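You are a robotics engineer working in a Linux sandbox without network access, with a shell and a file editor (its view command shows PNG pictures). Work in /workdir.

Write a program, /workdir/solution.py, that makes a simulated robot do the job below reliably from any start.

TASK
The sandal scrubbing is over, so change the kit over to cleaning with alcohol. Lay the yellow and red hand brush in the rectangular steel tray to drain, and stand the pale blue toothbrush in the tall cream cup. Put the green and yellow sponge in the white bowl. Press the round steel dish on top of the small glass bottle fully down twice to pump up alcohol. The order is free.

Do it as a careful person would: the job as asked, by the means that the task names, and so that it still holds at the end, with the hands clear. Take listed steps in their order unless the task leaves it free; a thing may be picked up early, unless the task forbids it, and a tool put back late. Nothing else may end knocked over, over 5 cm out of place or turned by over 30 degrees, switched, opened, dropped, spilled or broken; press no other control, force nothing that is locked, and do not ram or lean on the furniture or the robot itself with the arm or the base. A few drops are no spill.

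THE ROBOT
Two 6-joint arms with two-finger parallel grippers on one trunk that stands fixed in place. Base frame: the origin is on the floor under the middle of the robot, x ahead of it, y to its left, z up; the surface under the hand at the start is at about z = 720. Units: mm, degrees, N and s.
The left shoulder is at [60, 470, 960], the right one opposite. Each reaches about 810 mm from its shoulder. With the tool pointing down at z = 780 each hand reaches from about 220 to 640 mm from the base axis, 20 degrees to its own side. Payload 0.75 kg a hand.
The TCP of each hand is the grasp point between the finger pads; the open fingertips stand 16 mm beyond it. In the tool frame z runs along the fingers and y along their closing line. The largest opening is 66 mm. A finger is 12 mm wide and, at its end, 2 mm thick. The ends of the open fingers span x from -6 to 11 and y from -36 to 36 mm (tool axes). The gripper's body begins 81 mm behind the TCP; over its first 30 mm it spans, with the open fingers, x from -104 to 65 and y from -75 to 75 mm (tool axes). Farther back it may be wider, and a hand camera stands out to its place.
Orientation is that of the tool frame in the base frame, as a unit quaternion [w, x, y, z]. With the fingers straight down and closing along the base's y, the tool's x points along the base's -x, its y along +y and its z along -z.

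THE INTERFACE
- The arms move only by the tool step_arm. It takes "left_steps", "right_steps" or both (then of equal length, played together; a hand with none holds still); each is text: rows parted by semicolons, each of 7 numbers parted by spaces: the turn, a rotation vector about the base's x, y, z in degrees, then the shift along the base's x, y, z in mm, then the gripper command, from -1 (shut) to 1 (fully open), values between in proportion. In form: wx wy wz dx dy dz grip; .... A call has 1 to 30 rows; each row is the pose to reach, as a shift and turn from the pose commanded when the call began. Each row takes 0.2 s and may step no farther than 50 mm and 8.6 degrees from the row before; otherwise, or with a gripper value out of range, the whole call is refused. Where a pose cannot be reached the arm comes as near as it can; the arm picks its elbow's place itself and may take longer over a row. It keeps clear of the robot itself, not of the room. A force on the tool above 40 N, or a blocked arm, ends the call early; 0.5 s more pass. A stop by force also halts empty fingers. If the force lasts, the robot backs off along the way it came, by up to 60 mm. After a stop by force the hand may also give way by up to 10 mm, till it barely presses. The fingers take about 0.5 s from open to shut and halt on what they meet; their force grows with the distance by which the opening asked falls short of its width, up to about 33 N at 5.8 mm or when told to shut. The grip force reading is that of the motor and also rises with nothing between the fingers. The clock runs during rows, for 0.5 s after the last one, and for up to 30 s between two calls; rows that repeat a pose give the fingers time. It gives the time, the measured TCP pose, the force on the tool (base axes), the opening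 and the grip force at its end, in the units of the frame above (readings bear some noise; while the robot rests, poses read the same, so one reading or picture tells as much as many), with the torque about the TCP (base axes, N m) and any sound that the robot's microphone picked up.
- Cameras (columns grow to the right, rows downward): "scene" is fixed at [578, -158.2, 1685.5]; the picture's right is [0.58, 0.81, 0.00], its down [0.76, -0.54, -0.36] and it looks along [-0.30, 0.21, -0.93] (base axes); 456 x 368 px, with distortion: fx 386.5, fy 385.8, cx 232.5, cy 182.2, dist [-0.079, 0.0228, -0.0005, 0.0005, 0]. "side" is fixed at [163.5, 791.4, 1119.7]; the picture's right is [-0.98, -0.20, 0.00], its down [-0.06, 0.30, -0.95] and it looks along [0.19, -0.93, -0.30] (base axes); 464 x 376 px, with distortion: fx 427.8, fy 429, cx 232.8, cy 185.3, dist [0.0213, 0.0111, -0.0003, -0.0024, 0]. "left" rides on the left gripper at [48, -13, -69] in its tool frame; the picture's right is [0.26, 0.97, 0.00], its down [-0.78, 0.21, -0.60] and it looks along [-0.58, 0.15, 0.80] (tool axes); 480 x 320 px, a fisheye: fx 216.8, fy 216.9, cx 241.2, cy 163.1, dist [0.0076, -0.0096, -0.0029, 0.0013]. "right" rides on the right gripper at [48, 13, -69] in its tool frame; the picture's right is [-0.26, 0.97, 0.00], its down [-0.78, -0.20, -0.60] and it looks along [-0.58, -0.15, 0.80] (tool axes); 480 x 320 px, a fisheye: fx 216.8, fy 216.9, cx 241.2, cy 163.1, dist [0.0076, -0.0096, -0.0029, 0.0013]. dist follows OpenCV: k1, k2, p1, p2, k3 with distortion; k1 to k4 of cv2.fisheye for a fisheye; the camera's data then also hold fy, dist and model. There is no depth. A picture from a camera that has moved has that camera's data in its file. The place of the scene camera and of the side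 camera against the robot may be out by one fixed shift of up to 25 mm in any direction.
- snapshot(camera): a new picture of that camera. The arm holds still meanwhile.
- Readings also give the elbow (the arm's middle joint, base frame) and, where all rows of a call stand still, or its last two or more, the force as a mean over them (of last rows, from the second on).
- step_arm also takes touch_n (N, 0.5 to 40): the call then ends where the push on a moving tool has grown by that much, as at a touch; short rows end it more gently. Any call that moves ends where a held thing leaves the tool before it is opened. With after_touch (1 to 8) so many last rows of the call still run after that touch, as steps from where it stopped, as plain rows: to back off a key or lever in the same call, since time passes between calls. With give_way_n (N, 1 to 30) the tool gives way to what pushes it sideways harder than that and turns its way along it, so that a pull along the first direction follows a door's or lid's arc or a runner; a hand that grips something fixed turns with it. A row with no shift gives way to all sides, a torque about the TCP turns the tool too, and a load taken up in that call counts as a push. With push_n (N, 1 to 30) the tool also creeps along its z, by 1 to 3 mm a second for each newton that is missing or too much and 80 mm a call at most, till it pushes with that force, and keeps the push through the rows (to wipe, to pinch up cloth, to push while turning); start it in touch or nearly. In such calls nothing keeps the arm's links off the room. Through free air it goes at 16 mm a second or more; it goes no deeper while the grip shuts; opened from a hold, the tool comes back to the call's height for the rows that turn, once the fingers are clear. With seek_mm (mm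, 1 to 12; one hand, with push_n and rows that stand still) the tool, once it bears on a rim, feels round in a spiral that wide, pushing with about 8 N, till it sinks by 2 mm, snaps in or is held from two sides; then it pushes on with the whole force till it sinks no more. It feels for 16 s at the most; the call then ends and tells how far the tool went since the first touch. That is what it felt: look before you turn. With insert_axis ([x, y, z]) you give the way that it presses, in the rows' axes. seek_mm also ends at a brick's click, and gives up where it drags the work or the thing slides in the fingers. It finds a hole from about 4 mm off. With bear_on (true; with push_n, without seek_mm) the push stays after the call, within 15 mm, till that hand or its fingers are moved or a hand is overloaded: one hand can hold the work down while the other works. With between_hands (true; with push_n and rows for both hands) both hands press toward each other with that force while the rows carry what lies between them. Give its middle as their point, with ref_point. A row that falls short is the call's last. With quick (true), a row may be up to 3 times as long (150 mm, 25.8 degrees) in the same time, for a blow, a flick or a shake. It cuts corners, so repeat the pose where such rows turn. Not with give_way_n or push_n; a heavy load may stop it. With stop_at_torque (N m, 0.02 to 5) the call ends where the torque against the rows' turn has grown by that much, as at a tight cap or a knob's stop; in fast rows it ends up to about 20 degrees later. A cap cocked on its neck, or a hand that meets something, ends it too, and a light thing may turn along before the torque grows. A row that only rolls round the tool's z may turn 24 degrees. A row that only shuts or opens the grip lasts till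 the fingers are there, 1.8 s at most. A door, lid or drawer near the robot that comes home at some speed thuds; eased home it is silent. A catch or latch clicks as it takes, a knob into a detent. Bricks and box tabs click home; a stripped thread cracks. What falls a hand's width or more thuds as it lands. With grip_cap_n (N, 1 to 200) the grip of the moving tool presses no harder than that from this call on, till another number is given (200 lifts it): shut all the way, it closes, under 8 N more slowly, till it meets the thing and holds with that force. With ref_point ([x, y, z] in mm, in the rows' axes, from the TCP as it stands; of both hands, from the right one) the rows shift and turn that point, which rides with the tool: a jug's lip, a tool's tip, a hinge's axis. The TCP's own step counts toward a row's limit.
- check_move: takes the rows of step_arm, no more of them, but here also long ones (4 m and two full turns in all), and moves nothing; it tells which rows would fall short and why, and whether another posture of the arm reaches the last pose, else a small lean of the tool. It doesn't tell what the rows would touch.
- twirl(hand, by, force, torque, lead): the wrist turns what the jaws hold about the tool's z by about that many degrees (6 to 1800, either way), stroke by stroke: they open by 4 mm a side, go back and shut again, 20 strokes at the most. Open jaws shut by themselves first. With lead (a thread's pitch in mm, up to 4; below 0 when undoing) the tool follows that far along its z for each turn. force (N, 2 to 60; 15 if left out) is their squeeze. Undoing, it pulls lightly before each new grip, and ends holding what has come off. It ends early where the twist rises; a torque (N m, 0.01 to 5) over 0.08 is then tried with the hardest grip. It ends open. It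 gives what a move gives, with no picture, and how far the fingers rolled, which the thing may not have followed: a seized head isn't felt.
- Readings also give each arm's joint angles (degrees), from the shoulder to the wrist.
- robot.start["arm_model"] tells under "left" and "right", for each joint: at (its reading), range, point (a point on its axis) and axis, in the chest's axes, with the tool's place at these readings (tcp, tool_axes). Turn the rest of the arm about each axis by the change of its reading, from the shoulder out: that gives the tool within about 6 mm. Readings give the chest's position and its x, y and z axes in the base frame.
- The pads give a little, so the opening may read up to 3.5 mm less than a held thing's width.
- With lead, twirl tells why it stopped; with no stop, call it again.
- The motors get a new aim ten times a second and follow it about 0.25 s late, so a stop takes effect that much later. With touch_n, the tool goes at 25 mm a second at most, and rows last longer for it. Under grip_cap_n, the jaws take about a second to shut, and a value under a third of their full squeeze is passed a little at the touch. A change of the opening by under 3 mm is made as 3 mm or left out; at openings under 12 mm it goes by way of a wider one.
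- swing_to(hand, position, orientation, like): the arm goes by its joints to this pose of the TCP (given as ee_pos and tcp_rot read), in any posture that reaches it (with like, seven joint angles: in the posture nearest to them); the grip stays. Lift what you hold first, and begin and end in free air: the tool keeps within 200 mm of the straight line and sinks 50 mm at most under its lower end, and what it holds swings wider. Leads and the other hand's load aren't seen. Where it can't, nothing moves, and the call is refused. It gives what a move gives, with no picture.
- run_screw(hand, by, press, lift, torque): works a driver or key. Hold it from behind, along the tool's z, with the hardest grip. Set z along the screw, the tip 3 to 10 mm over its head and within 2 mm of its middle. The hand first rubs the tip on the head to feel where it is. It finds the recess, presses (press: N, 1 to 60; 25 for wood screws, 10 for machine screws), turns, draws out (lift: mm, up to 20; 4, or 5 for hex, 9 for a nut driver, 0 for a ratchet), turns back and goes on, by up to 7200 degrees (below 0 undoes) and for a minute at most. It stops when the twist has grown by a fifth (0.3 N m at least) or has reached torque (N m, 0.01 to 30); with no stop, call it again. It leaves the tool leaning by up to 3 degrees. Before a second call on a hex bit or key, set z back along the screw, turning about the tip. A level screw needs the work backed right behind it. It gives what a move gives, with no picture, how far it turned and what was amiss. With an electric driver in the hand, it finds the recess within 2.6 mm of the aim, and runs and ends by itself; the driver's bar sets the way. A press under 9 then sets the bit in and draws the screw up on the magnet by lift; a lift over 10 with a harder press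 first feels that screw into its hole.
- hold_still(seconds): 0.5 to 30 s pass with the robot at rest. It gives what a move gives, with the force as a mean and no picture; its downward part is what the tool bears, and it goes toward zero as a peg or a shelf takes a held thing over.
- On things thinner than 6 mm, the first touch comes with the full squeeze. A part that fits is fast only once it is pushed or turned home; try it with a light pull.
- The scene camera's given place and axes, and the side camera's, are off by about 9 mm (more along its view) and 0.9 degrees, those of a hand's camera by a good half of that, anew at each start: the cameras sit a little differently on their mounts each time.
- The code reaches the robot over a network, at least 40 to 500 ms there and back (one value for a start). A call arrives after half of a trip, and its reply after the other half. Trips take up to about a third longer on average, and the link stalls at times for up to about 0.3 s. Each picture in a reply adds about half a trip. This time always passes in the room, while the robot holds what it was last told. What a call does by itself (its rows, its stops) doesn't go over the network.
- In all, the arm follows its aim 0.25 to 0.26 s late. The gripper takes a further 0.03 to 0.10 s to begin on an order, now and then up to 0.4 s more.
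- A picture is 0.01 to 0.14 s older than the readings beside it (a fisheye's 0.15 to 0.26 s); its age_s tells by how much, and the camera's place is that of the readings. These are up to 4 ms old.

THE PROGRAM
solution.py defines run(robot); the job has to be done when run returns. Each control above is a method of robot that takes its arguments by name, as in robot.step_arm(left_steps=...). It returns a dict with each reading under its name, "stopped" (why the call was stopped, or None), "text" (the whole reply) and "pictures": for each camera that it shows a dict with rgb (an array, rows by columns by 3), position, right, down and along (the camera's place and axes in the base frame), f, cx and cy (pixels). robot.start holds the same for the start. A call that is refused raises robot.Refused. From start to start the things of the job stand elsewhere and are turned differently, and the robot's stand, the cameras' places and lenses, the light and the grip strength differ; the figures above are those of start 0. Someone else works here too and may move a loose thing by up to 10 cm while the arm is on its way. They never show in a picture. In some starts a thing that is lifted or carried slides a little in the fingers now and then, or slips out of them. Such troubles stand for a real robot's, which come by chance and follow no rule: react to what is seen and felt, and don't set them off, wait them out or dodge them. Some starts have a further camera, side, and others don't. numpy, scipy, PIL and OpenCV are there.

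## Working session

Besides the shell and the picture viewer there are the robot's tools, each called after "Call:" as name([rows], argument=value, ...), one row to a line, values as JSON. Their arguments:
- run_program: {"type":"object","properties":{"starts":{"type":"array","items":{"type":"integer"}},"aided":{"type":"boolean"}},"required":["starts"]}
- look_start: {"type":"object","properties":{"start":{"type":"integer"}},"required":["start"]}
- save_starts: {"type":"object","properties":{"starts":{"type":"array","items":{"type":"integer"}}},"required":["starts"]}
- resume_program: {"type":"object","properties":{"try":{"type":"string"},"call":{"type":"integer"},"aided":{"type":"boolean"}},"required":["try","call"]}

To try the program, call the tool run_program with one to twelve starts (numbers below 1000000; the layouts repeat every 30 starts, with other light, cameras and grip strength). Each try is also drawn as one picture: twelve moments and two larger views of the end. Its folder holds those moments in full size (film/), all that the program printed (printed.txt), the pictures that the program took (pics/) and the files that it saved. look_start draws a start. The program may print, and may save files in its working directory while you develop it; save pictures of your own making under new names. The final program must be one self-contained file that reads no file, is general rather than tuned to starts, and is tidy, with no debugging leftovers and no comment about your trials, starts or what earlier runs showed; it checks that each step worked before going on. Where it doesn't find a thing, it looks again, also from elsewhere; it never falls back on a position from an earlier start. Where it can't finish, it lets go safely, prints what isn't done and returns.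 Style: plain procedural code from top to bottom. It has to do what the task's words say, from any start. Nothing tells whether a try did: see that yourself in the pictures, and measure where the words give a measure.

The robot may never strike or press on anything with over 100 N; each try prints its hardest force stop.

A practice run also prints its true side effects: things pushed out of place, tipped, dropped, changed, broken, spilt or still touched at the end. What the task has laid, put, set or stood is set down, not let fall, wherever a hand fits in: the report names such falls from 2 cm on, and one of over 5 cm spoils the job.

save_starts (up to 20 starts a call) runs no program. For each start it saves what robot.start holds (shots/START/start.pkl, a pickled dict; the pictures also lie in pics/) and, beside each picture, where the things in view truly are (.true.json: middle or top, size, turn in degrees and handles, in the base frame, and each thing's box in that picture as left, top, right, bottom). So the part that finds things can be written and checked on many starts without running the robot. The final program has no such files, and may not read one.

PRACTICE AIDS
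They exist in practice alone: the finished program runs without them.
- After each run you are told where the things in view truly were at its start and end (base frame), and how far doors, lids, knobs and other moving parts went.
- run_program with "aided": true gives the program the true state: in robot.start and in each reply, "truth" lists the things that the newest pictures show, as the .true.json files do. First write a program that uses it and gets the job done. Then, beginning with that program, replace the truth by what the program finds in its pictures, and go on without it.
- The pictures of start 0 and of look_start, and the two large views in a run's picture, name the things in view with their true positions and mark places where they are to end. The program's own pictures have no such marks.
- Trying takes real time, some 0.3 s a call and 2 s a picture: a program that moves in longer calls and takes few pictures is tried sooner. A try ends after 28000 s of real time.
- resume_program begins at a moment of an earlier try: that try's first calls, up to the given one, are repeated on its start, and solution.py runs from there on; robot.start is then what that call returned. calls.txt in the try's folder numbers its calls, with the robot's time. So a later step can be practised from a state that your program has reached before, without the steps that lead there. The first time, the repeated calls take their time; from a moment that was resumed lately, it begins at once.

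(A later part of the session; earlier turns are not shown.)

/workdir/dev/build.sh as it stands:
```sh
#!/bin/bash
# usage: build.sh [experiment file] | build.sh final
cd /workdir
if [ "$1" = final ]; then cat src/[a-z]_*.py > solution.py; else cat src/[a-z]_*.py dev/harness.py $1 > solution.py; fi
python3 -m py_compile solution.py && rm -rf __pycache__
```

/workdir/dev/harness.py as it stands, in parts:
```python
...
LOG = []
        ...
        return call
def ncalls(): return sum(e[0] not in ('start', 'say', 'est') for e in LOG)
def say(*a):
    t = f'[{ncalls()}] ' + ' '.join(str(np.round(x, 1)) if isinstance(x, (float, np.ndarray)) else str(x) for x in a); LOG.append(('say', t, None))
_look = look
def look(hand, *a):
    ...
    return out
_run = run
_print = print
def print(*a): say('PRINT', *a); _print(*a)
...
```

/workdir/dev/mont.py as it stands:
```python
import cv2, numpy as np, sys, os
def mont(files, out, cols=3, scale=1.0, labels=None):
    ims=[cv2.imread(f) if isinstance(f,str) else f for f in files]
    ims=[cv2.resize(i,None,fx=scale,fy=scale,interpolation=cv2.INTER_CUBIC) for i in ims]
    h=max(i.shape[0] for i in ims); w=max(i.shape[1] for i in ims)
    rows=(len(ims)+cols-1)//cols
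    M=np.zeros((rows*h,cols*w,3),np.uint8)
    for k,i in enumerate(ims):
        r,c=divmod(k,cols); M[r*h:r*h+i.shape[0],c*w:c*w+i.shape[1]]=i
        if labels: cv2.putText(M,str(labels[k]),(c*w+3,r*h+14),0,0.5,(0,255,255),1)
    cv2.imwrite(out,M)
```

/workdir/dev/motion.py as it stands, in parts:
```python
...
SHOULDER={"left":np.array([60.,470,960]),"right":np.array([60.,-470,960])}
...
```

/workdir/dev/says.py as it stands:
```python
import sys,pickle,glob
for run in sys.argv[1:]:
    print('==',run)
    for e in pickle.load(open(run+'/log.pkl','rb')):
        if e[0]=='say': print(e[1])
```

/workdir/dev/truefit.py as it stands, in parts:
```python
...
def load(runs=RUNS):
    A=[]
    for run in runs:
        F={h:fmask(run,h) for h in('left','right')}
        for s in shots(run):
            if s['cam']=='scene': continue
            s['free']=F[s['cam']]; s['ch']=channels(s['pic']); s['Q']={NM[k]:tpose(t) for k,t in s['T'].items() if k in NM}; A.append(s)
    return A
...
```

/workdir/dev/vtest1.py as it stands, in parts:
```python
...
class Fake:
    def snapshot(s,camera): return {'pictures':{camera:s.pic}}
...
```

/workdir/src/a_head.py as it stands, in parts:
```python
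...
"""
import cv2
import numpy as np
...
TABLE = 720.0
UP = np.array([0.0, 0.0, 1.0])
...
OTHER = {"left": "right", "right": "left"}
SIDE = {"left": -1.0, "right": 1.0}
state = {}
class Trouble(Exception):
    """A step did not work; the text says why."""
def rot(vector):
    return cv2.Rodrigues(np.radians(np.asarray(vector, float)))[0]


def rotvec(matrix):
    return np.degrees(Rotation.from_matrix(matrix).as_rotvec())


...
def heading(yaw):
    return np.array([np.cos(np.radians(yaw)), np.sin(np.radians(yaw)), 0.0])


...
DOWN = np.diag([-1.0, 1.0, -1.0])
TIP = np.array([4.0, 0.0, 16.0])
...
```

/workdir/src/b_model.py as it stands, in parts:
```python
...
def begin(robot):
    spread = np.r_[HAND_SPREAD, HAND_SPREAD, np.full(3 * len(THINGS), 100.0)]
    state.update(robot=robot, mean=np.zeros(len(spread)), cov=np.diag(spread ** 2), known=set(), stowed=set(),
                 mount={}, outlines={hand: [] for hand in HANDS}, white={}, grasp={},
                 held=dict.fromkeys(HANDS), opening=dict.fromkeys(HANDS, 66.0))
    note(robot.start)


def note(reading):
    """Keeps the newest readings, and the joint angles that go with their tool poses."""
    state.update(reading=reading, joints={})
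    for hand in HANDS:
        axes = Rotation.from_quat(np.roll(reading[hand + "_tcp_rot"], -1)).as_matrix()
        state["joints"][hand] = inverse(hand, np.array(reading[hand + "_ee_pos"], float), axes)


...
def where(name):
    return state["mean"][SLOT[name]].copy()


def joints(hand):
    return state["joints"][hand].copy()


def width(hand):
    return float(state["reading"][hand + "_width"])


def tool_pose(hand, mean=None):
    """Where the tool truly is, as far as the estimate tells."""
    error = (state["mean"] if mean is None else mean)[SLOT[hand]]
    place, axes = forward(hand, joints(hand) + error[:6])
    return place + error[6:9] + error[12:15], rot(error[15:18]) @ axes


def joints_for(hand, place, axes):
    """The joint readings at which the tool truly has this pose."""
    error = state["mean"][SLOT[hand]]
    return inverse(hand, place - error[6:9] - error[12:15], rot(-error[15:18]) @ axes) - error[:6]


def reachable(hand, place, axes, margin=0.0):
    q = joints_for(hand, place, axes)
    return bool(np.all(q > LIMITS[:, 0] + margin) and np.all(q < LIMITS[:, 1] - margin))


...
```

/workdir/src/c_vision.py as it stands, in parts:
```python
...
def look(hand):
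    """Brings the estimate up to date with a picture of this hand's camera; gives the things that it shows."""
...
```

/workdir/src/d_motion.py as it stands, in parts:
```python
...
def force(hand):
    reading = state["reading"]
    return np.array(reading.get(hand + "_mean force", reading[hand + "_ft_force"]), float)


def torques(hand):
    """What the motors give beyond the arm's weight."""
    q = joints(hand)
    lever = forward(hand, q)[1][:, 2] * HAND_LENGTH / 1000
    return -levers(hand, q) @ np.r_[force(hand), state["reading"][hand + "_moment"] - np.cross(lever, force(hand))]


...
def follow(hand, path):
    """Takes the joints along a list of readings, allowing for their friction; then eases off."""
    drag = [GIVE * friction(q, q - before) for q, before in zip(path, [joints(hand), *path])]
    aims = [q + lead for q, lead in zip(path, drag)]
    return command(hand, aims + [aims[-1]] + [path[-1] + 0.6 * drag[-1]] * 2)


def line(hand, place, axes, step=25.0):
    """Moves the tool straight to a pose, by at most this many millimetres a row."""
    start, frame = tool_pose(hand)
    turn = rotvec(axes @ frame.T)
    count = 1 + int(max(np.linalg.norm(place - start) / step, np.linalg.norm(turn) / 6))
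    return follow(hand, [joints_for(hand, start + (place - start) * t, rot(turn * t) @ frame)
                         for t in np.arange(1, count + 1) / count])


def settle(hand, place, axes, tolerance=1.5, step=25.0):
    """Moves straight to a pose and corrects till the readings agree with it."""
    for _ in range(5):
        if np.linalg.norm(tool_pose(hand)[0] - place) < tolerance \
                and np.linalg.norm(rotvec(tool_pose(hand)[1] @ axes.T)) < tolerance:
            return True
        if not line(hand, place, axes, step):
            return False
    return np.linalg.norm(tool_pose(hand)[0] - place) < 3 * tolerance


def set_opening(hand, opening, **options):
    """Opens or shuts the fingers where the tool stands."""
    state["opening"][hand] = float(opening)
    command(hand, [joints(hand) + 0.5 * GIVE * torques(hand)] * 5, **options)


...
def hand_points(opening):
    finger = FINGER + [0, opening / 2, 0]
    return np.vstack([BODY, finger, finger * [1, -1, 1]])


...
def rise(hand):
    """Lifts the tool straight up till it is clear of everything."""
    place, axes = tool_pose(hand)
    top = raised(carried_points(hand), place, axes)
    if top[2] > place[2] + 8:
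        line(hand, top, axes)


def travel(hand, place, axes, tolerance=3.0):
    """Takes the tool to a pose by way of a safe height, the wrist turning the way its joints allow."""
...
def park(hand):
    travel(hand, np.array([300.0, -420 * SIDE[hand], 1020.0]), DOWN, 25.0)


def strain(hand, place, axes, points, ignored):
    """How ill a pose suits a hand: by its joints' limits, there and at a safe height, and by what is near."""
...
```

```bash
cd /workdir && cat > src/e_tasks.py <<'EOF'
# ---------------------------------------------------------------- finding things

def survey(wanted):
    """Looks over the table from one place after another till these things are found."""
    for x, z, tilt, yaw in ((320, 1030, -6, 0), (430, 1020, 0, 0), (340, 990, 0, 70), (450, 990, 0, -70)):
        for hand in HANDS:
            if state["held"][hand] or (set(wanted) <= state["known"] and len(state["outlines"][hand]) > 2):
                continue
            axes = rot([0, tilt, 0]) @ rot([0, 0, yaw * SIDE[hand]]) @ DOWN
            for y in (70, 200, 330):
                place = np.array([x, -y * SIDE[hand], z])
                if reachable(hand, place, axes):
                    travel(hand, place, axes, 25.0)
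                    look(hand)
            park(hand)
    return set(wanted) <= state["known"]


# ---------------------------------------------------------------- choosing how to hold and to set down

GOAL = {"sponge": "bowl", "brush": "tray", "toothbrush": "cup"}
# Where along each thing it may be held, the fingertips' height, the opening before and in the hold.
HOLD = {"sponge": dict(along=(0,), height=8.0, opening=66.0, widths=(5, 62)),
        "brush": dict(along=(12, 25), height=7.0, opening=52.0, widths=(22, 38)),
        "toothbrush": dict(along=(18,), height=1.0, opening=30.0, widths=(2.5, 14))}


def frame_of(name):
    pose = where(name)
    return np.r_[pose[:2], TABLE], rot([0, 0, pose[2]])


def combine(frame, pose):
    return frame[0] + frame[1] @ pose[0], frame[1] @ pose[1]


def grasps(name):
    """Tool poses in the thing's own frame, each with how little it is liked."""
    hold = HOLD[name]
    pitches = range(-10, 36, 9) if name == "toothbrush" else range(-20, 21, 10)
    for along, flip, pitch, roll in product(hold["along"], (0, 180), pitches, (0, -6, 6, -12, 12)):
        axes = rot([roll, 0, 0]) @ rot([0, pitch, 0]) @ rot([0, 0, flip]) @ DOWN
        height = hold["height"] + 6 * abs(axes[2, 0]) + hold["opening"] / 2 * abs(axes[2, 1])
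        liked = 17 if name == "toothbrush" else 0
        yield (0.1 * (along - hold["along"][0]) + 0.01 * (pitch - liked) ** 2 + 0.15 * roll ** 2,
               (np.array([along, 0, height]) - axes @ TIP, axes))


def rests(name):
    """Poses in which the thing may be let go, in the frame of what it goes into, each with how little it is liked."""
    if name == "brush":
        for yaw, shift in product((0, 180), (27,)):
            axes = rot([0, 0, yaw]) @ rot([0, 2, 0])
            yield 0.0, (axes @ [-shift, 0, 0] + UP * 3.5, axes)
    elif name == "sponge":
        for yaw, pitch, roll in product(range(0, 360, 20), (0, -12, 12, -24, 24), (0, -10, 10)):
            axes = rot([0, 0, yaw]) @ rot([0, pitch, 0]) @ rot([roll, 0, 0])
            yield 0.02 * pitch ** 2 + 0.06 * roll ** 2, (UP * 32 - axes @ (UP * 16), axes)
    else:
        for yaw, lean, spin in product(range(0, 360, 15), (20, 12), (0, -25, 25)):
            axes = rot([0, 0, yaw]) @ rot([0, lean - 90, 0]) @ rot([spin, 0, 0])
            yield 0.2 * (20 - lean) + 0.004 * spin ** 2, (UP * 10 - 12 * heading(yaw) - axes @ [-88, 0, 4], axes)


def best_rest(hand, name, grasp, bound=np.inf):
    """The best pose in which this hand can let the thing go, if it is better than the bound."""
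    points = hand_points(HOLD[name]["opening"])
    frame, best = frame_of(GOAL[name]), (bound, None)
    for cost, rest in rests(name):
        if cost < best[0]:
            place, axes = combine(combine(frame, rest), grasp)
            if reachable(hand, place + UP * (BULK[GOAL[name]][3] + 20), axes):
                cost += strain(hand, place, axes, points, (name, GOAL[name]))
                cost += 0.002 * np.degrees(np.arccos(-axes[2, 2])) ** 2
                best = min(best, (cost, rest), key=lambda choice: choice[0])
    return best


def best_grasp(name):
    """The hand and the grasp with which the thing is best taken and set down."""
    points = hand_points(HOLD[name]["opening"])
    choices = [(cost + strain(hand, *combine(frame_of(name), grasp), points, (name,)), hand, grasp)
               for hand in HANDS for cost, grasp in grasps(name)]
    best = (np.inf, None, None)
    for cost, hand, grasp in sorted(choices, key=lambda choice: choice[0])[:40]:
        if cost < best[0]:
            more, rest = best_rest(hand, name, grasp, best[0] - cost)
            if rest:
                best = (cost + more, hand, grasp)
    if not best[1]:
        raise Trouble(f"no hand can take the {name} to the {GOAL[name]}")
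    say('plan', name, best[1], best[0], best[2][0], rotvec(best[2][1] @ DOWN.T))
    return best[1:]


# ---------------------------------------------------------------- taking and setting down

def pick(name):
    """Takes a thing up; gives the hand that holds it."""
    hand, grasp = best_grasp(name)
    park(OTHER[hand])
    set_opening(hand, HOLD[name]["opening"])
    for height in (110, 60, 36, 0):
        place, axes = combine(frame_of(name), grasp)
        travel(hand, place + UP * height, axes, 3.0 if height > 40 else 0.8)
        seen = look(hand)
        say(name, height, name in seen, 'off', (tool_pose(hand)[0] - combine(frame_of(name), grasp)[0]) @ frame_of(name)[1], force(hand))
    (origin, frame), (place, axes) = frame_of(name), tool_pose(hand)
    state["grasp"][hand] = ((place - origin) @ frame * [1, 0, 1] + (grasp[0] * [0, 1, 0]), frame.T @ axes)
    set_opening(hand, 0, grip_cap_n=6 if name == "sponge" else 200)
    state["held"][hand] = name
    state["known"].discard(name)
    say('width', width(hand), state["reading"][hand + "_grasp_force"])
    look(hand)
    rise(hand)
    say('width', width(hand), state["reading"][hand + "_grasp_force"])
    look(hand)
    return hand


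def put(hand, name):
    goal = GOAL[name]
    cost, rest = best_rest(hand, name, state["grasp"][hand])
    say('rest', cost, rest[0], rotvec(rest[1]))
    for height in (BULK[goal][3] + 50, BULK[goal][3] + 10, 0):
        place, axes = combine(combine(frame_of(goal), rest), state["grasp"][hand])
        travel(hand, place + UP * height, axes, 2.0)
        seen = look(hand)
        say(goal, height, goal in seen, 'off', tool_pose(hand)[0] - place, force(hand), width(hand))
        state["robot"].snapshot(camera="scene")
    set_opening(hand, HOLD[name]["opening"])
    look(hand)
    state["held"][hand] = None
    place, axes = tool_pose(hand)
    line(hand, place - 45 * axes[:, 2], axes, 12)
    state["stowed"].add(name)
    rise(hand)
    look(hand)


def run(robot):
    begin(robot)
    survey(THINGS)
    for name in GOAL:
        put(pick(name), name)
    for hand in HANDS:
        park(hand)
EOF
sed -i 's/^import cv2$/from itertools import product\n\nimport cv2/' src/a_head.py && dev/build.sh
```

```text
(no output)
```

Call:
run_program(starts=[0], aided=true)

```text
start 0: the program ran to its end; ended at 263 s after 165 calls; force stops 0; side effects: none; picture: runs/005_start0/film.png
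truly, at the start (base frame, mm): yellow hand brush middle [343.0, 243.0, 732.0], turned -127.0 degrees; steel dish for used swabs middle [471.0, 271.0, 729.0], turned -97.0 degrees; pale blue toothbrush middle [468.0, 34.0, 727.0], turned -173.0 degrees; cream brush cup middle [484.0, 137.0, 768.0], turned 28.0 degrees; sponge middle [363.0, -76.0, 736.0]; white bowl middle [490.0, -115.0, 750.0], turned 178.0 degrees; steel pump dish middle [380.0, -290.0, 815.0], slid to -0.0 (shut 0.0, open 6.0); steel pump collar middle [380.0, -290.0, 768.0], turned -90.0 degrees; glass pump bottle middle [380.0, -290.0, 760.0], turned -90.0 degrees; nail brush middle [520.0, -300.0, 737.0], turned -90.0 degrees; black right sandal middle [716.0, 60.0, 760.0], turned 136.0 degrees
truly, at the end (base frame, mm): yellow hand brush middle [468.0, 243.0, 738.0], turned 85.0 degrees; steel dish for used swabs middle [471.0, 271.0, 729.0], turned -97.0 degrees; pale blue toothbrush middle [503.0, 138.0, 802.0], turned 3.0 degrees; cream brush cup middle [485.0, 137.0, 768.0], turned 28.0 degrees; sponge middle [338.0, -100.0, 753.0]; white bowl middle [490.0, -115.0, 750.0], turned 178.0 degrees; steel pump dish middle [380.0, -290.0, 815.0], slid to -0.0 (shut 0.0, open 6.0); steel pump collar middle [380.0, -290.0, 768.0], turned -90.0 degrees; glass pump bottle middle [380.0, -290.0, 760.0], turned -90.0 degrees; nail brush middle [520.0, -300.0, 737.0], turned -90.0 degrees
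truly, parts that move: steel pump dish slides from 0 (shut) to 6 (open) mm: -0 at the start, -0 to -0 on the way, -0 at the end; right box flap turns from -25 (shut) to 165 (open) degrees: -0.3 at the start, -0.3 to -0.3 on the way, -0.3 at the end
```

```bash
cd /workdir && python3 dev/says.py runs/005_start0; ls runs/005_start0/pics | grep -v json | tr '\n' ' '
```

```text
== runs/005_start0
[21] plan sponge right 0.3 [ 4.  0. 24.] [0. 0. 0.]
[27] sponge 110 True off [  0.6   2.  109.6] [-5.4 -7.6  2.5]
[29] sponge 60 True off [-0.4 -1.3 62.6] [-2.6 -2.5  3.3]
[35] sponge 36 True off [ 0.3  0.1 35.6] [ 4.1  6.9 -4. ]
[41] LOST {'sponge'}
[41] sponge 0 False off [-0.6 -1.   4.4] [-10.6 -14.2   4.8]
[42] width 50.4 3.8
[44] STOPPED stopped in row 6 (right hand): the held thing left the tool; the commanded pose is now the measured one
[44] width 29.4 0.1
[45] rest 0.1 [ 0.  0. 16.] [  0.   0. 180.]
[51] bowl 109 True off [ -0.5   0.8 107.8] [19.2 15.8  1.1] 0.0
[57] bowl 69 True off [ 0.5  1.3 68.4] [ 9.9  7.9 -0.7] 0.0
[63] bowl 0 False off [ 1.  -1.  -0.8] [ 4.2  3.7 -1.2] 0.0
[69] plan brush left 0.0 [16.  0. 23.] [0. 0. 0.]
[76] brush 110 True off [  0.5   0.3 111. ] [ 5.4 -3.7  5. ]
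[78] brush 60 True off [ 0.7  1.5 61.6] [-2.2  1.9  3.9]
[82] brush 36 True off [-0.5 -1.  35.9] [-6.8  5.9  1.6]
[88] brush 0 True off [0.  1.1 0.8] [-4.8  1.8  3.4]
[89] width 29.0 32.4
[91] width 29.0 33.5
[92] rest 0.0 [-27.    0.    4.4] [0. 2. 0.]
[97] LOST {'tray'}
[97] tray 68 False off [-0.3  1.1 68. ] [-1.5  2.2  2.2] 29.0
[100] tray 28 False off [-0.8  0.6 28.4] [-2.3 -0.2  3.5] 29.0
[107] tray 0 False off [ 0.7 -0.5  2.6] [-5.9  4.4  5.2] 28.8
[113] plan toothbrush left 5.5 [28.6  0.  16.3] [ 0. 26.  0.]
[120] toothbrush 110 True off [  2.   -1.8 108. ] [-2.   4.6  3.7]
[123] toothbrush 60 True off [-0.5 -0.2 62.2] [-5.8  9.4  3.4]
[129] JUMP toothbrush [-90.  -15.1   1. ]
[129] toothbrush 36 True off [-93.6  -4.5  34.6] [-4.8  6.8  3. ]
[137] toothbrush 0 True off [0.9 2.2 2.2] [-1.4  6.3  5.3]
[138] width 8.0 32.9
[140] width 8.0 33.3
[141] rest 3.8 [21.9  0.  91.3] [  0. -70.   0.]
[148] cup 145 False off [ -0.6  -2.2 144.3] [ 4.  -5.1 -2.7] 8.0
[154] cup 105 False off [ -0.1   0.4 105.1] [-0.3  1.1 -0.1] 8.0
[158] LOST {'cup'}
[158] cup 0 False off [-0.9  0.9 -0. ] [-9.8  9.8  4.5] 8.0
[165] real time 417
000_left.png 000_right.png 000_scene.png 000_side.png 002_left.png 005_left.png 007_left.png 011_right.png 014_right.png 016_right.png 020_left.png 023_left.png 025_left.png 034_right.png 037_right.png 044_right.png 051_right.png 053_right.png 056_right.png 063_right.png 064_scene.png 070_right.png 071_scene.png 077_right.png 078_scene.png 080_right.png 084_right.png 094_left.png 096_left.png 101_left.png 108_left.png 110_left.png 112_left.png 119_left.png 120_scene.png 122_left.png 123_scene.png 129_left.png 130_scene.png 132_left.png 135_left.png 144_left.png 147_left.png 154_left.png 163_left.png 165_left.png 167_left.png 175_left.png 176_scene.png 181_left.png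 182_scene.png 185_left.png 186_scene.png 188_left.png 191_left.png 
```

View /workdir/runs/005_start0/film.png

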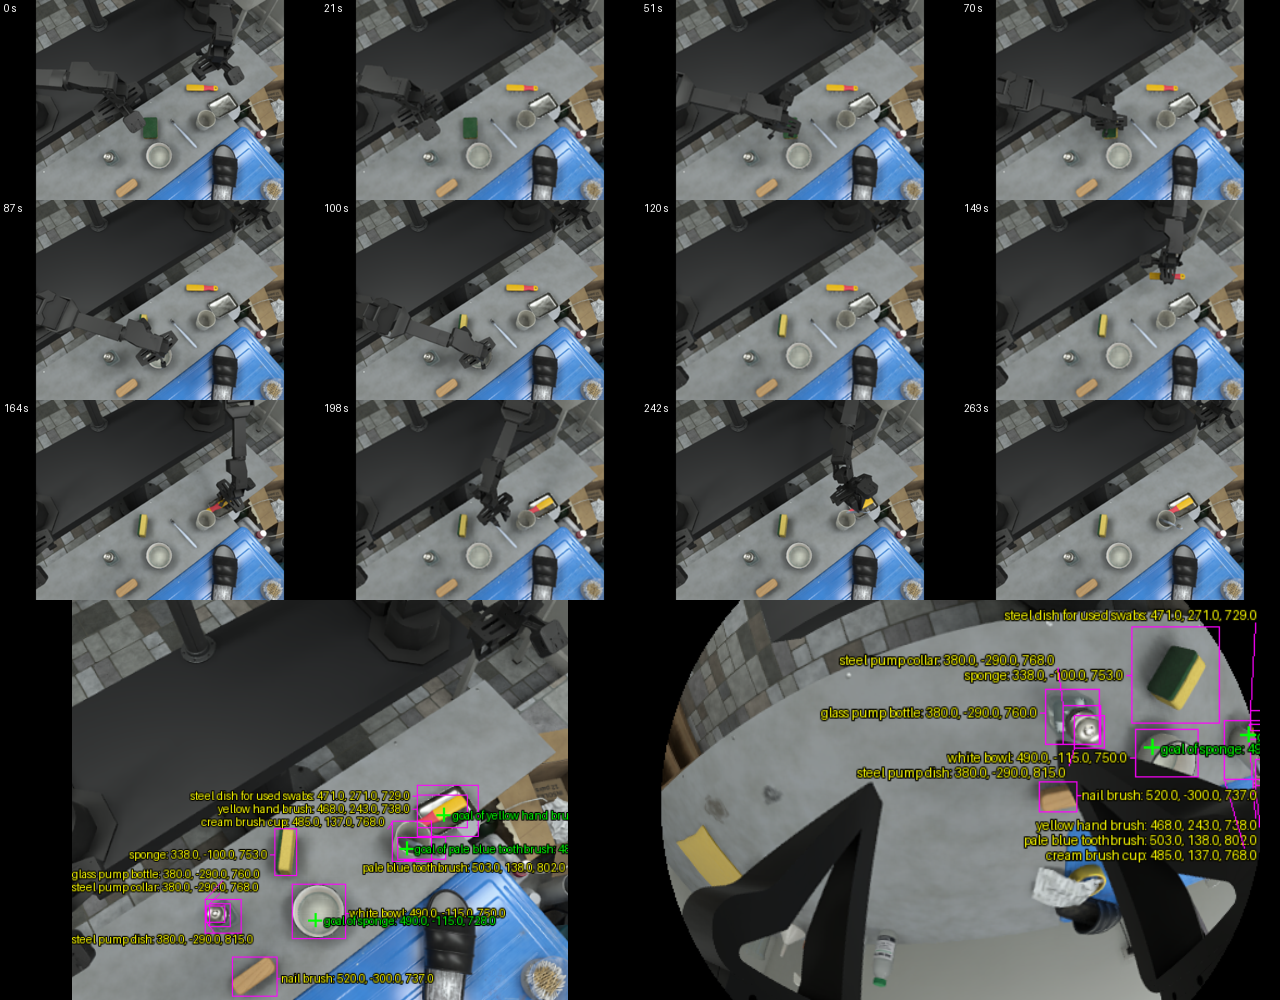

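```bash
cd /workdir && cat > dev/pv.py <<'EOF'
# pv.py run cols scale id... : montage of pictures by file number, or a range a-b
import sys,glob,os,cv2,numpy as np; sys.path.insert(0,'dev')
from mont import mont
run=sys.argv[1]; F=sorted(glob.glob(run+'/pics/*.png')); sel=[]
for a in sys.argv[4:]:
    lo,hi=(a.split('-')+[a])[:2]; sel+=[f for f in F if int(lo)<=int(os.path.basename(f).split('_')[0])<=int(hi)]
mont([(255*(cv2.imread(f)/255.)**.7).astype(np.uint8) for f in sel],'view/a.png',int(sys.argv[2]),float(sys.argv[3]),[os.path.basename(f)[:-4] for f in sel])
EOF
python3 dev/pv.py runs/005_start0 3 1.2 34-56
```

```text
(no output)
```

View /workdir/view/a.png

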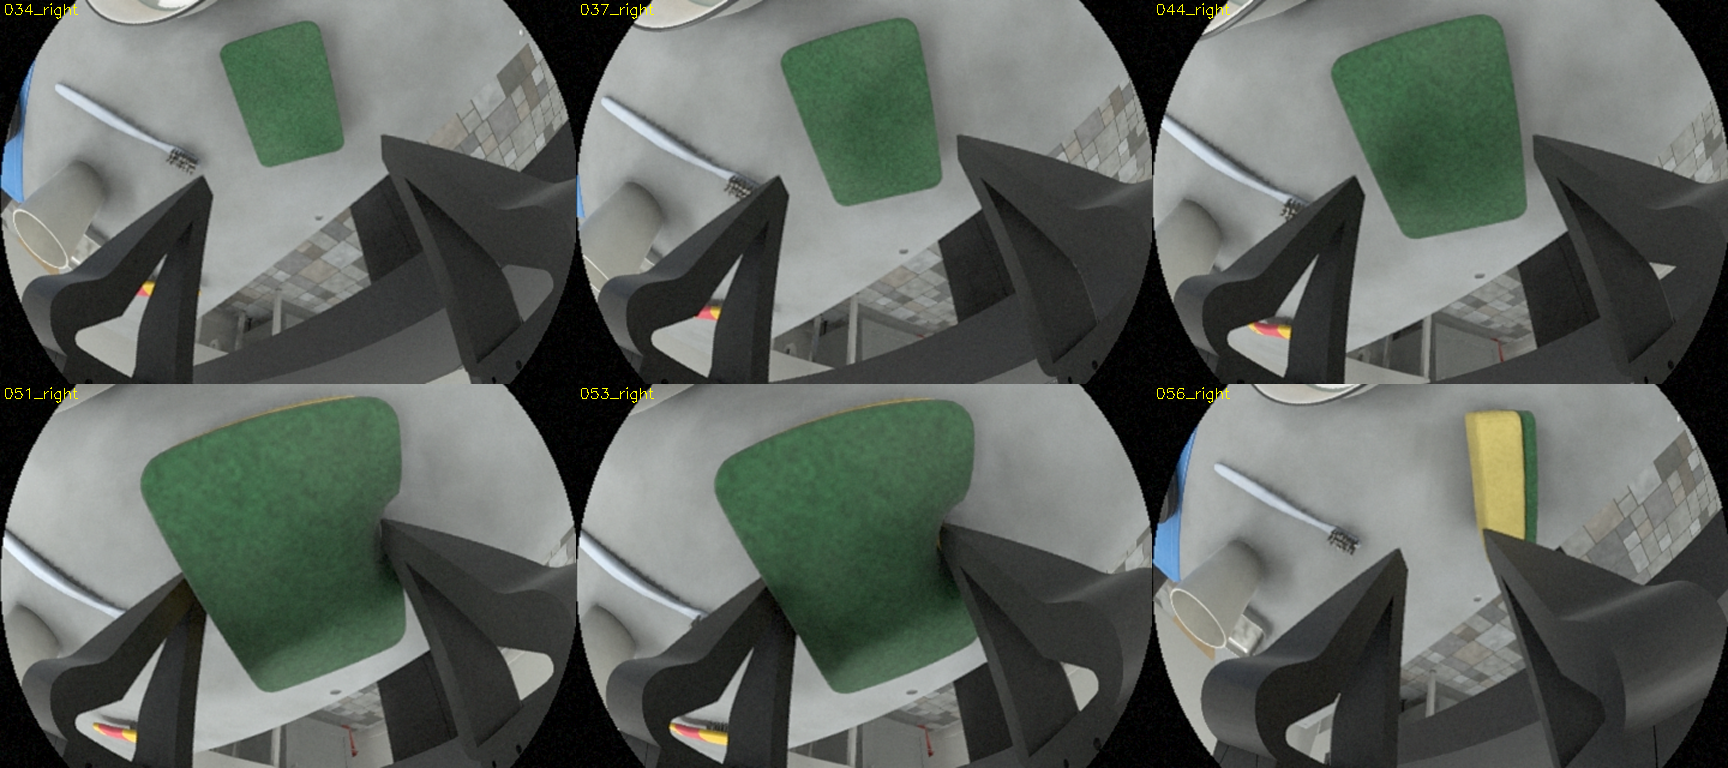

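```bash
cd /workdir && sed -n 1,12p runs/005_start0/calls.txt | cut -c1-200; sed -n 30,52p runs/005_start0/calls.txt | cut -c1-260; ls runs/005_start0; python3 - <<'EOF'
import pickle
L=pickle.load(open('/workdir/runs/005_start0/log.pkl','rb'))
import collections
print(collections.Counter(e[0] for e in L))
d=pickle.load(open('/workdir/shots/0/start.pkl','rb'))
print([t for t in L[0][2]['truth'] if t['name']=='sponge'])
print([t for e in L if e[0]=='snapshot' for t in e[2]['truth'] if t['name']=='sponge'][-1])
EOF
```

```text
1 2.2 s step_arm
2 2.3 s snapshot
3 7.4 s step_arm
4 7.5 s snapshot
5 11.3 s step_arm
6 11.4 s snapshot
7 14.8 s step_arm
8 16.7 s step_arm
9 16.8 s snapshot
10 20.9 s step_arm
11 21.0 s snapshot
12 24.5 s step_arm
30 59.4 s step_arm
31 60.9 s step_arm
32 62.4 s step_arm
33 63.8 s step_arm
34 65.2 s step_arm
35 65.3 s snapshot
36 67.3 s step_arm
37 68.7 s step_arm
38 70.2 s step_arm
39 71.6 s step_arm
40 73.0 s step_arm
41 73.1 s snapshot
42 75.0 s step_arm
43 75.1 s snapshot
44 77.5 s step_arm
45 77.6 s snapshot
46 79.2 s step_arm
47 82.0 s step_arm
48 83.5 s step_arm
49 84.9 s step_arm
50 86.3 s step_arm
51 86.5 s snapshot
52 87.1 s snapshot
calls.txt
film
film.png
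log.pkl
pics
printed.txt
solution.py
Counter({'step_arm': 114, 'snapshot': 51, 'est': 42, 'say': 39, 'start': 1})
[{'name': 'sponge', 'centre': [363.0, -76.0, 736.0], 'corners': [[417.0, -76.0, 737.0], [342.0, -26.0, 749.0], [309.0, -76.0, 723.0], [384.0, -126.0, 723.0]], 'top_z': 752.0}]
{'name': 'sponge', 'centre': [338.0, -100.0, 753.0], 'corners': [[383.0, -119.0, 734.0], [312.0, -59.0, 733.0], [293.0, -82.0, 772.0], [364.0, -142.0, 771.0]], 'top_z': 785.0}
```

```bash
cd /workdir && python3 - <<'EOF'
s=open('src/d_motion.py').read()
a=s.index('def line('); b=s.index('def settle(')
s=s[:a]+'''def trace(hand, poses, step):
    """Moves the tool straight from pose to pose, by at most this many millimetres a row."""
    path = []
    for (start, frame), (place, axes) in zip([tool_pose(hand), *poses], poses):
        turn = rotvec(axes @ frame.T)
        count = 1 + int(max(np.linalg.norm(place - start) / step, np.linalg.norm(turn) / min(step, 6)))
        path += [joints_for(hand, start + (place - start) * t, rot(turn * t) @ frame)
                 for t in np.arange(1, count + 1) / count]
    return follow(hand, path)


def line(hand, place, axes, step=25.0):
    return trace(hand, [(place, axes)], step)


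'''+s[b:]
open('src/d_motion.py','w').write(s)
s=open('dev/harness.py').read()
s=s.replace("_look = look","""import copy
def ckpt(tag=''):
    LOG.append(('ckpt', ncalls(), copy.deepcopy({k: v for k, v in state.items() if k != 'robot'}))); say('CKPT', tag)
def restore(robot, run, n):
    state.update([e[2] for e in pickle.load(open(f'/workdir/runs/{run}/log.pkl', 'rb')) if e[0] == 'ckpt' and e[1] == n][-1]); state['robot'] = robot
_look = look""",1).replace("('start', 'say', 'est')","('start', 'say', 'est', 'ckpt')")
open('dev/harness.py','w').write(s)
EOF
cat > dev/pv.py <<'EOF'
# pv.py run cols scale id... : montage of the pictures of these calls, or of ranges a-b
import sys,pickle,cv2,numpy as np; sys.path.insert(0,'dev')
from mont import mont
L=[e for e in pickle.load(open(sys.argv[1]+'/log.pkl','rb')) if e[0] not in ('say','est','ckpt')]; ims=[]; lab=[]
for a in sys.argv[4:]:
    lo,hi=(a.split('-')+[a])[:2]
    for k in range(int(lo),min(int(hi)+1,len(L))):
        for c,p in L[k][2].get('pictures',{}).items():
            ims.append((255*(p['rgb'][...,::-1]/255.)**.7).astype(np.uint8)); lab.append(f'{k} {c}')
mont(ims,'view/a.png',int(sys.argv[2]),float(sys.argv[3]),lab)
EOF
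cat > dev/exp2.py <<'EOF'
def hook_pose(side, y, z, roll):
    axes = rot([-side * roll, 0, 0]) @ DOWN
    tip = TIP + [0, side * 33, 0]
    return np.array([0, side * y, z]) - axes @ tip, axes
def experiment(robot):
    begin(robot); h = 'right'
    for y in (-70, -200):
        travel(h, np.array([320., y, 1030]), rot([0, -6, 0]) @ DOWN, 25); look(h)
    if where('sponge')[2] > 90: state['mean'][SLOT['sponge'][2]] -= 180
    travel(h, *combine(frame_of('sponge'), hook_pose(1, 33, 120, 0))); look(h)
    ckpt()
    for side, roll, push in ((1, 12, 4), (-1, 12, 4), (1, 12, 8), (-1, 12, 8)):
        for z in (60, 42):
            travel(h, *combine(frame_of('sponge'), hook_pose(side, 38, z, roll)), 2.0); seen = look(h)
        F = frame_of('sponge'); p0 = where('sponge')
        settle(h, *combine(F, hook_pose(side, 38, 24, roll)), 1.0, 5); robot.snapshot(camera=h)
        trace(h, [combine(F, hook_pose(side, *a)) for a in ((31, 24, roll), (31 - push, 24, 0), (30 - push, 17, 0))], 1.2)
        seen = look(h)
        say(side, roll, push, 'sponge' in seen, 'moved', (np.r_[where('sponge')[:2] - p0[:2], 0]) @ F[1], where('sponge')[2] - p0[2], 'tool', (tool_pose(h)[0] - F[0]) @ F[1], force(h))
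        line(h, tool_pose(h)[0] + 50 * UP, tool_pose(h)[1], 6); state['known'].add('sponge'); look(h)
EOF
dev/build.sh dev/exp2.py
```

```text
(no output)
```

Call:
run_program(starts=[0], aided=true)

```text
start 0: the program ran to its end; ended at 135 s after 75 calls; force stops 1, the hardest at 40 N; side effects: sponge was let fall 4 cm into its place; picture: runs/006_start0/film.png
truly, at the start (base frame, mm): yellow hand brush middle [343.0, 243.0, 732.0], turned -127.0 degrees; steel dish for used swabs middle [471.0, 271.0, 729.0], turned -97.0 degrees; pale blue toothbrush middle [468.0, 34.0, 727.0], turned -173.0 degrees; cream brush cup middle [484.0, 137.0, 768.0], turned 28.0 degrees; sponge middle [363.0, -76.0, 736.0]; white bowl middle [490.0, -115.0, 750.0], turned 178.0 degrees; steel pump dish middle [380.0, -290.0, 815.0], slid to -0.0 (shut 0.0, open 6.0); steel pump collar middle [380.0, -290.0, 768.0], turned -90.0 degrees; glass pump bottle middle [380.0, -290.0, 760.0], turned -90.0 degrees; nail brush middle [520.0, -300.0, 737.0], turned -90.0 degrees; black right sandal middle [716.0, 60.0, 760.0], turned 136.0 degrees
truly, at the end (base frame, mm): yellow hand brush middle [343.0, 243.0, 732.0], turned -127.0 degrees; steel dish for used swabs middle [471.0, 271.0, 729.0], turned -97.0 degrees; pale blue toothbrush middle [468.0, 34.0, 727.0], turned -173.0 degrees; cream brush cup middle [484.0, 137.0, 768.0], turned 28.0 degrees; sponge middle [378.0, -48.0, 736.0]; white bowl middle [490.0, -115.0, 750.0], turned 178.0 degrees; steel pump dish middle [380.0, -290.0, 815.0], slid to -0.0 (shut 0.0, open 6.0); steel pump collar middle [380.0, -290.0, 768.0], turned -90.0 degrees; glass pump bottle middle [380.0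, -290.0, 760.0], turned -90.0 degrees; nail brush middle [520.0, -300.0, 737.0], turned -90.0 degrees; black right sandal middle [716.0, 60.0, 760.0], turned 136.0 degrees
truly, parts that move: steel pump dish slides from 0 (shut) to 6 (open) mm: -0 at the start, -0 to -0 on the way, -0 at the end
```

```bash
cd /workdir; python3 dev/says.py runs/006_start0; python3 dev/pv.py runs/006_start0 5 0.8 10-80
```

```text
== runs/006_start0
[8] CKPT 
[18] 1 12 4 True moved [ 0.8 -6.6  0. ] -0.3 tool [ 4.  -7.3 34.5] [0.2 1.1 2.1]
[20] LOST {'sponge'}
[35] -1 12 4 True moved [2.  6.2 0. ] 182.6 tool [ 2.8  6.3 34. ] [-10.6 -13.5   4. ]
[37] LOST {'sponge'}
[56] 1 12 8 True moved [-1.4 -9.9  0. ] -0.8 tool [  2.1 -10.8  35.3] [-11.5 -14.6   3.8]
[68] STOPPED stopped in row 4 (right hand): the force on the tool passed its limit at 40 N (the readings are from after the stop); the commanded pose is now the measured one
[73] -1 12 8 True moved [-0.9 11.7  0. ] 1.0 tool [ 5.4 12.2 33.4] [1.1 1.9 0.5]
[75] real time 331
```

View /workdir/view/a.png

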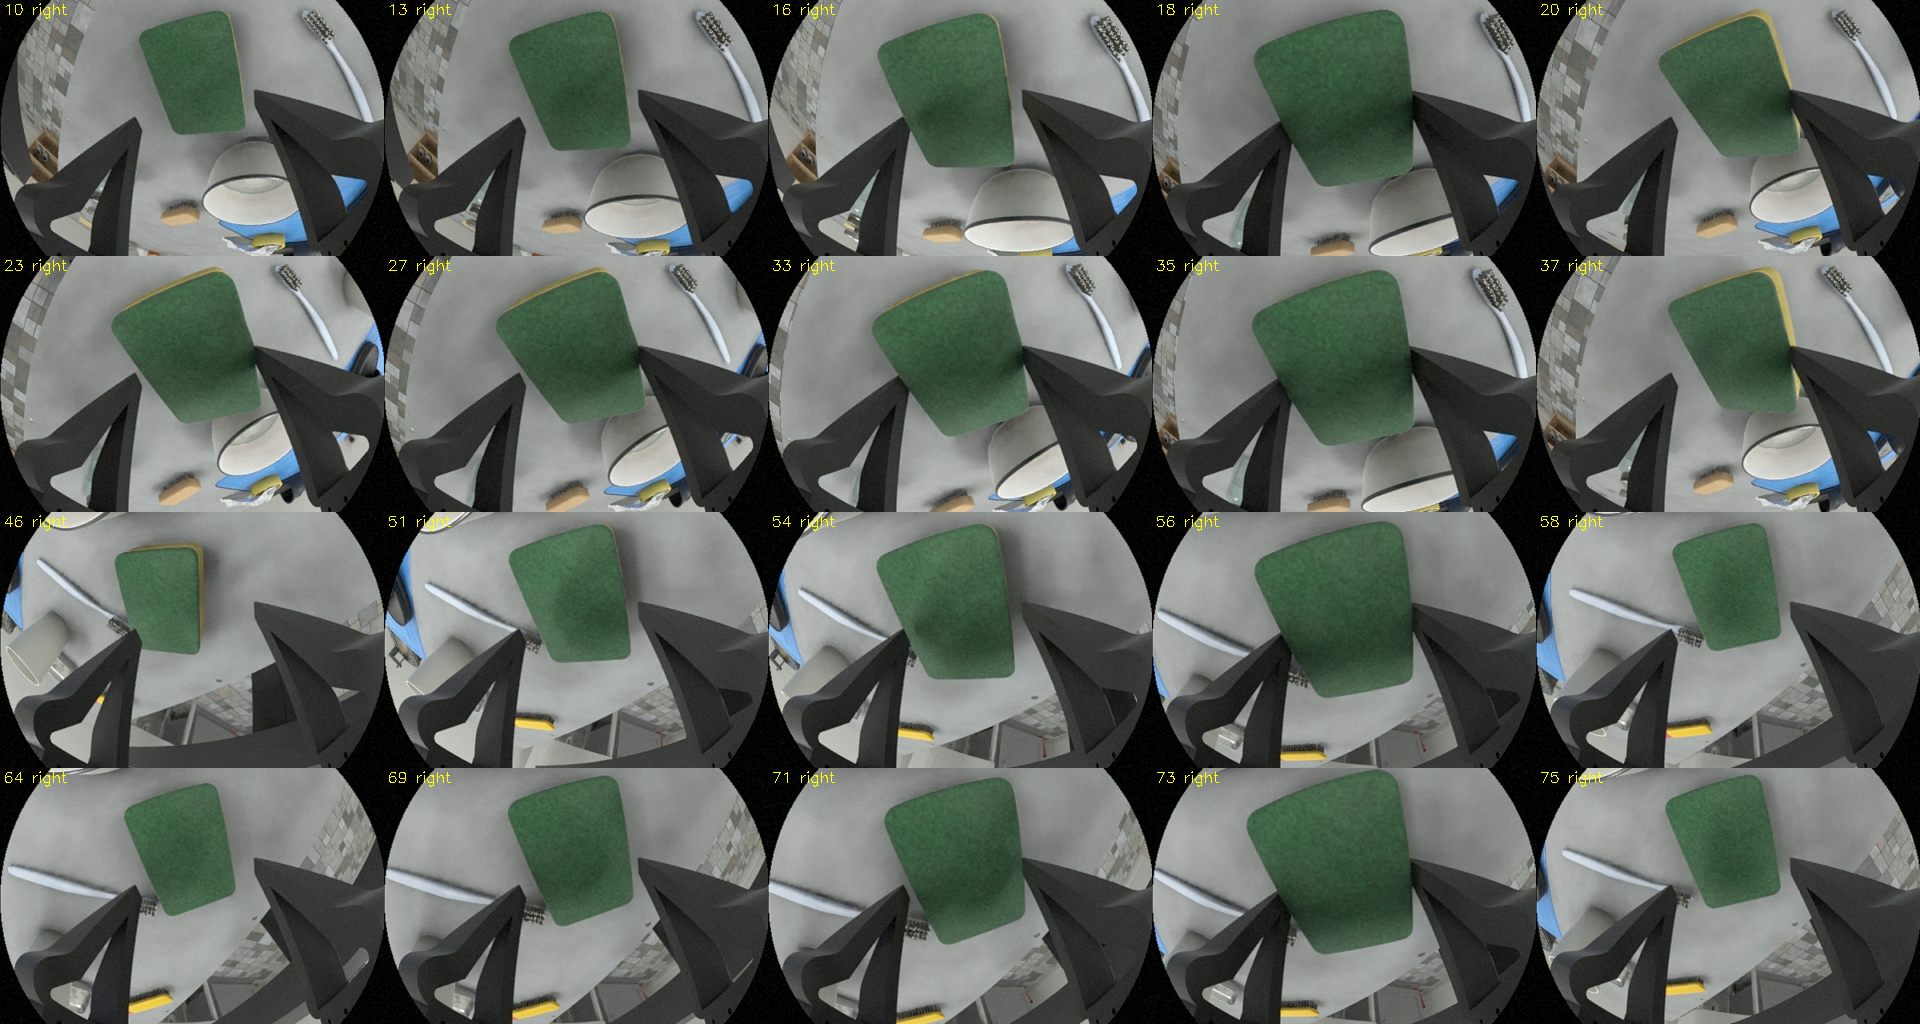

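```bash
cd /workdir && cat > dev/lib.py <<'EOF'
import sys,pickle,glob,time; sys.path.insert(0,'/workdir/dev')
from mont import mont
exec(''.join(open(f).read() for f in sorted(glob.glob('/workdir/src/[a-z]_*.py'))))
np.set_printoptions(suppress=True,linewidth=200,precision=1)
def say(*a): print(*[np.round(x,1) if isinstance(x,(float,np.ndarray)) else x for x in a])
def ckpt(*a): pass
def load(run): return pickle.load(open(f'/workdir/runs/{run}/log.pkl','rb'))
def calls(L): return [e for e in L if e[0] not in ('say','est','ckpt')]
NM={'yellow hand brush':'brush','steel dish for used swabs':'tray','pale blue toothbrush':'toothbrush','cream brush cup':'cup','sponge':'sponge','white bowl':'bowl','steel pump dish':'pump'}
EOF
cat > dev/mv.py <<'EOF'
from lib import *
C=calls(load(sys.argv[1])); prev=None
for k,(n,a,r) in enumerate(C):
    if n in('start','step_arm','hold_still'):
        note(r)
        if int(sys.argv[2])<=k<=int(sys.argv[3]) and n=='step_arm':
            h=[x for x in a if x.endswith('_steps')][0][:-6]; rows=np.array([[float(x) for x in t.split()] for t in a[h+'_steps'].split(';')])
            print(k,h[0],len(rows),'cmd',rows[-1,3:6],'d',np.array(r[h+'_ee_pos'])-prev[h+'_ee_pos'],'p',np.array(r[h+'_ee_pos']),'q',joints(h).round().astype(int),'F',force(h),'w',r[h+'_width'],r['stopped'] or '')
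        prev=r
EOF
python3 dev/mv.py 006_start0 59 72
```

```text
59 r 6 cmd [  2.5   0.1 -15.7] d [3.9 4.3 1.2] p [386.1 -29.4 806.5] q [ 52  61  38   4  92 -80] F [-22.5 -28.2   1.5] w 65.9 
60 r 4 cmd [1.4 1.9 2.4] d [2.1 1.  0.9] p [388.2 -28.4 807.4] q [ 52  61  38   3  92 -80] F [-0.2 -0.9  2.7] w 65.9 
61 r 4 cmd [-0.8 -2.5 -3.2] d [-1.2 -1.6 -1.3] p [387.  -30.  806.1] q [ 52  62  37   3  93 -80] F [-23.  -28.9   2. ] w 65.9 
62 r 4 cmd [ 1.9  4.9 14.5] d [-0.3  2.5 -4. ] p [386.7 -27.5 802.1] q [ 52  62  37   4  92 -80] F [15.8 20.5 -4.2] w 65.9 
63 r 4 cmd [-1.2 -4.1 -2.5] d [-0.9 -4.2 -0.2] p [385.8 -31.7 801.9] q [ 52  62  38   3  92 -80] F [ 8.4 12.6 -4.9] w 65.9 
65 r 4 cmd [ -4.8  -0.8 -35.3] d [ -1.4   0.  -18. ] p [384.4 -31.7 783.9] q [ 52  63  40   4  89 -80] F [-22.1 -28.4   2.8] w 65.9 
66 r 4 cmd [4.1 3.6 6.3] d [3.4 3.8 5.9] p [387.8 -27.9 789.8] q [ 52  63  38   3  90 -80] F [-20.1 -28.3   1.8] w 65.9 
67 r 4 cmd [ 2.4 -4.3 -3.2] d [ 1.8 -1.9 -3.4] p [389.6 -29.8 786.4] q [ 52  64  37   3  91 -80] F [-23.5 -27.8   1.9] w 65.9 
68 r 4 cmd [-3.5  6.9 14.8] d [-3.   2.  -2.8] p [386.6 -27.8 783.6] q [ 52  64  38   4  90 -80] F [-17.8 -22.6  -0.9] w 65.9 stopped in row 4 (right hand): the force on the tool passed its limit at 40 N (the readings are from after the stop); the commanded pose is now the measured one
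70 r 7 cmd [ -1.7  -3.9 -22.5] d [ -0.1  -2.2 -16.4] p [386.5 -30.  767.2] q [ 52  64  40   3  87 -80] F [-1.3 -0.2  3.5] w 65.9 
72 r 27 cmd [-14.9 -12.7 -11.1] d [-14.5 -13.2 -12.8] p [372.  -43.2 754.4] q [ 53  50  70   2  59 -79] F [1.1 1.9 0.5] w 65.9 
```

```bash
cd /workdir && python3 - <<'EOF'
s=open('dev/harness.py').read()
s=s.replace("_run = run","""_follow = follow
def follow(hand, path, *a, **k):
    q, t = joints(hand), torques(hand); out = _follow(hand, path, *a, **k)
    LOG.append(('est', 'follow', dict(hand=hand, q=q, t=t, path=np.array(path), q1=joints(hand), t1=torques(hand)))); return out
_run = run""",1)
open('dev/harness.py','w').write(s)
EOF
cat > dev/exp3.py <<'EOF'
def experiment(robot):
    begin(robot); rng = np.random.default_rng(int(robot.start['left_ee_pos'][0] * 10))
    for h in HANDS: park(h)
    for h in HANDS:
        for r in (300, 420, 510, 560):
            p = SHOULDER[h] * [1, 1, 0] + r * heading(SIDE[h] * 25) + UP * 870
            axes = rot([0, 0, rng.uniform(-60, 60)]) @ DOWN
            travel(h, p, axes, 20)
            for k in range(12):
                if k % 2 == 0: t = p + rng.normal(0, 1, 3) * rng.choice([2, 5, 10]) * [1, 1, .7]
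                line(h, t, axes)
        park(h)
EOF
dev/build.sh dev/exp3.py
```

```text
(no output)
```

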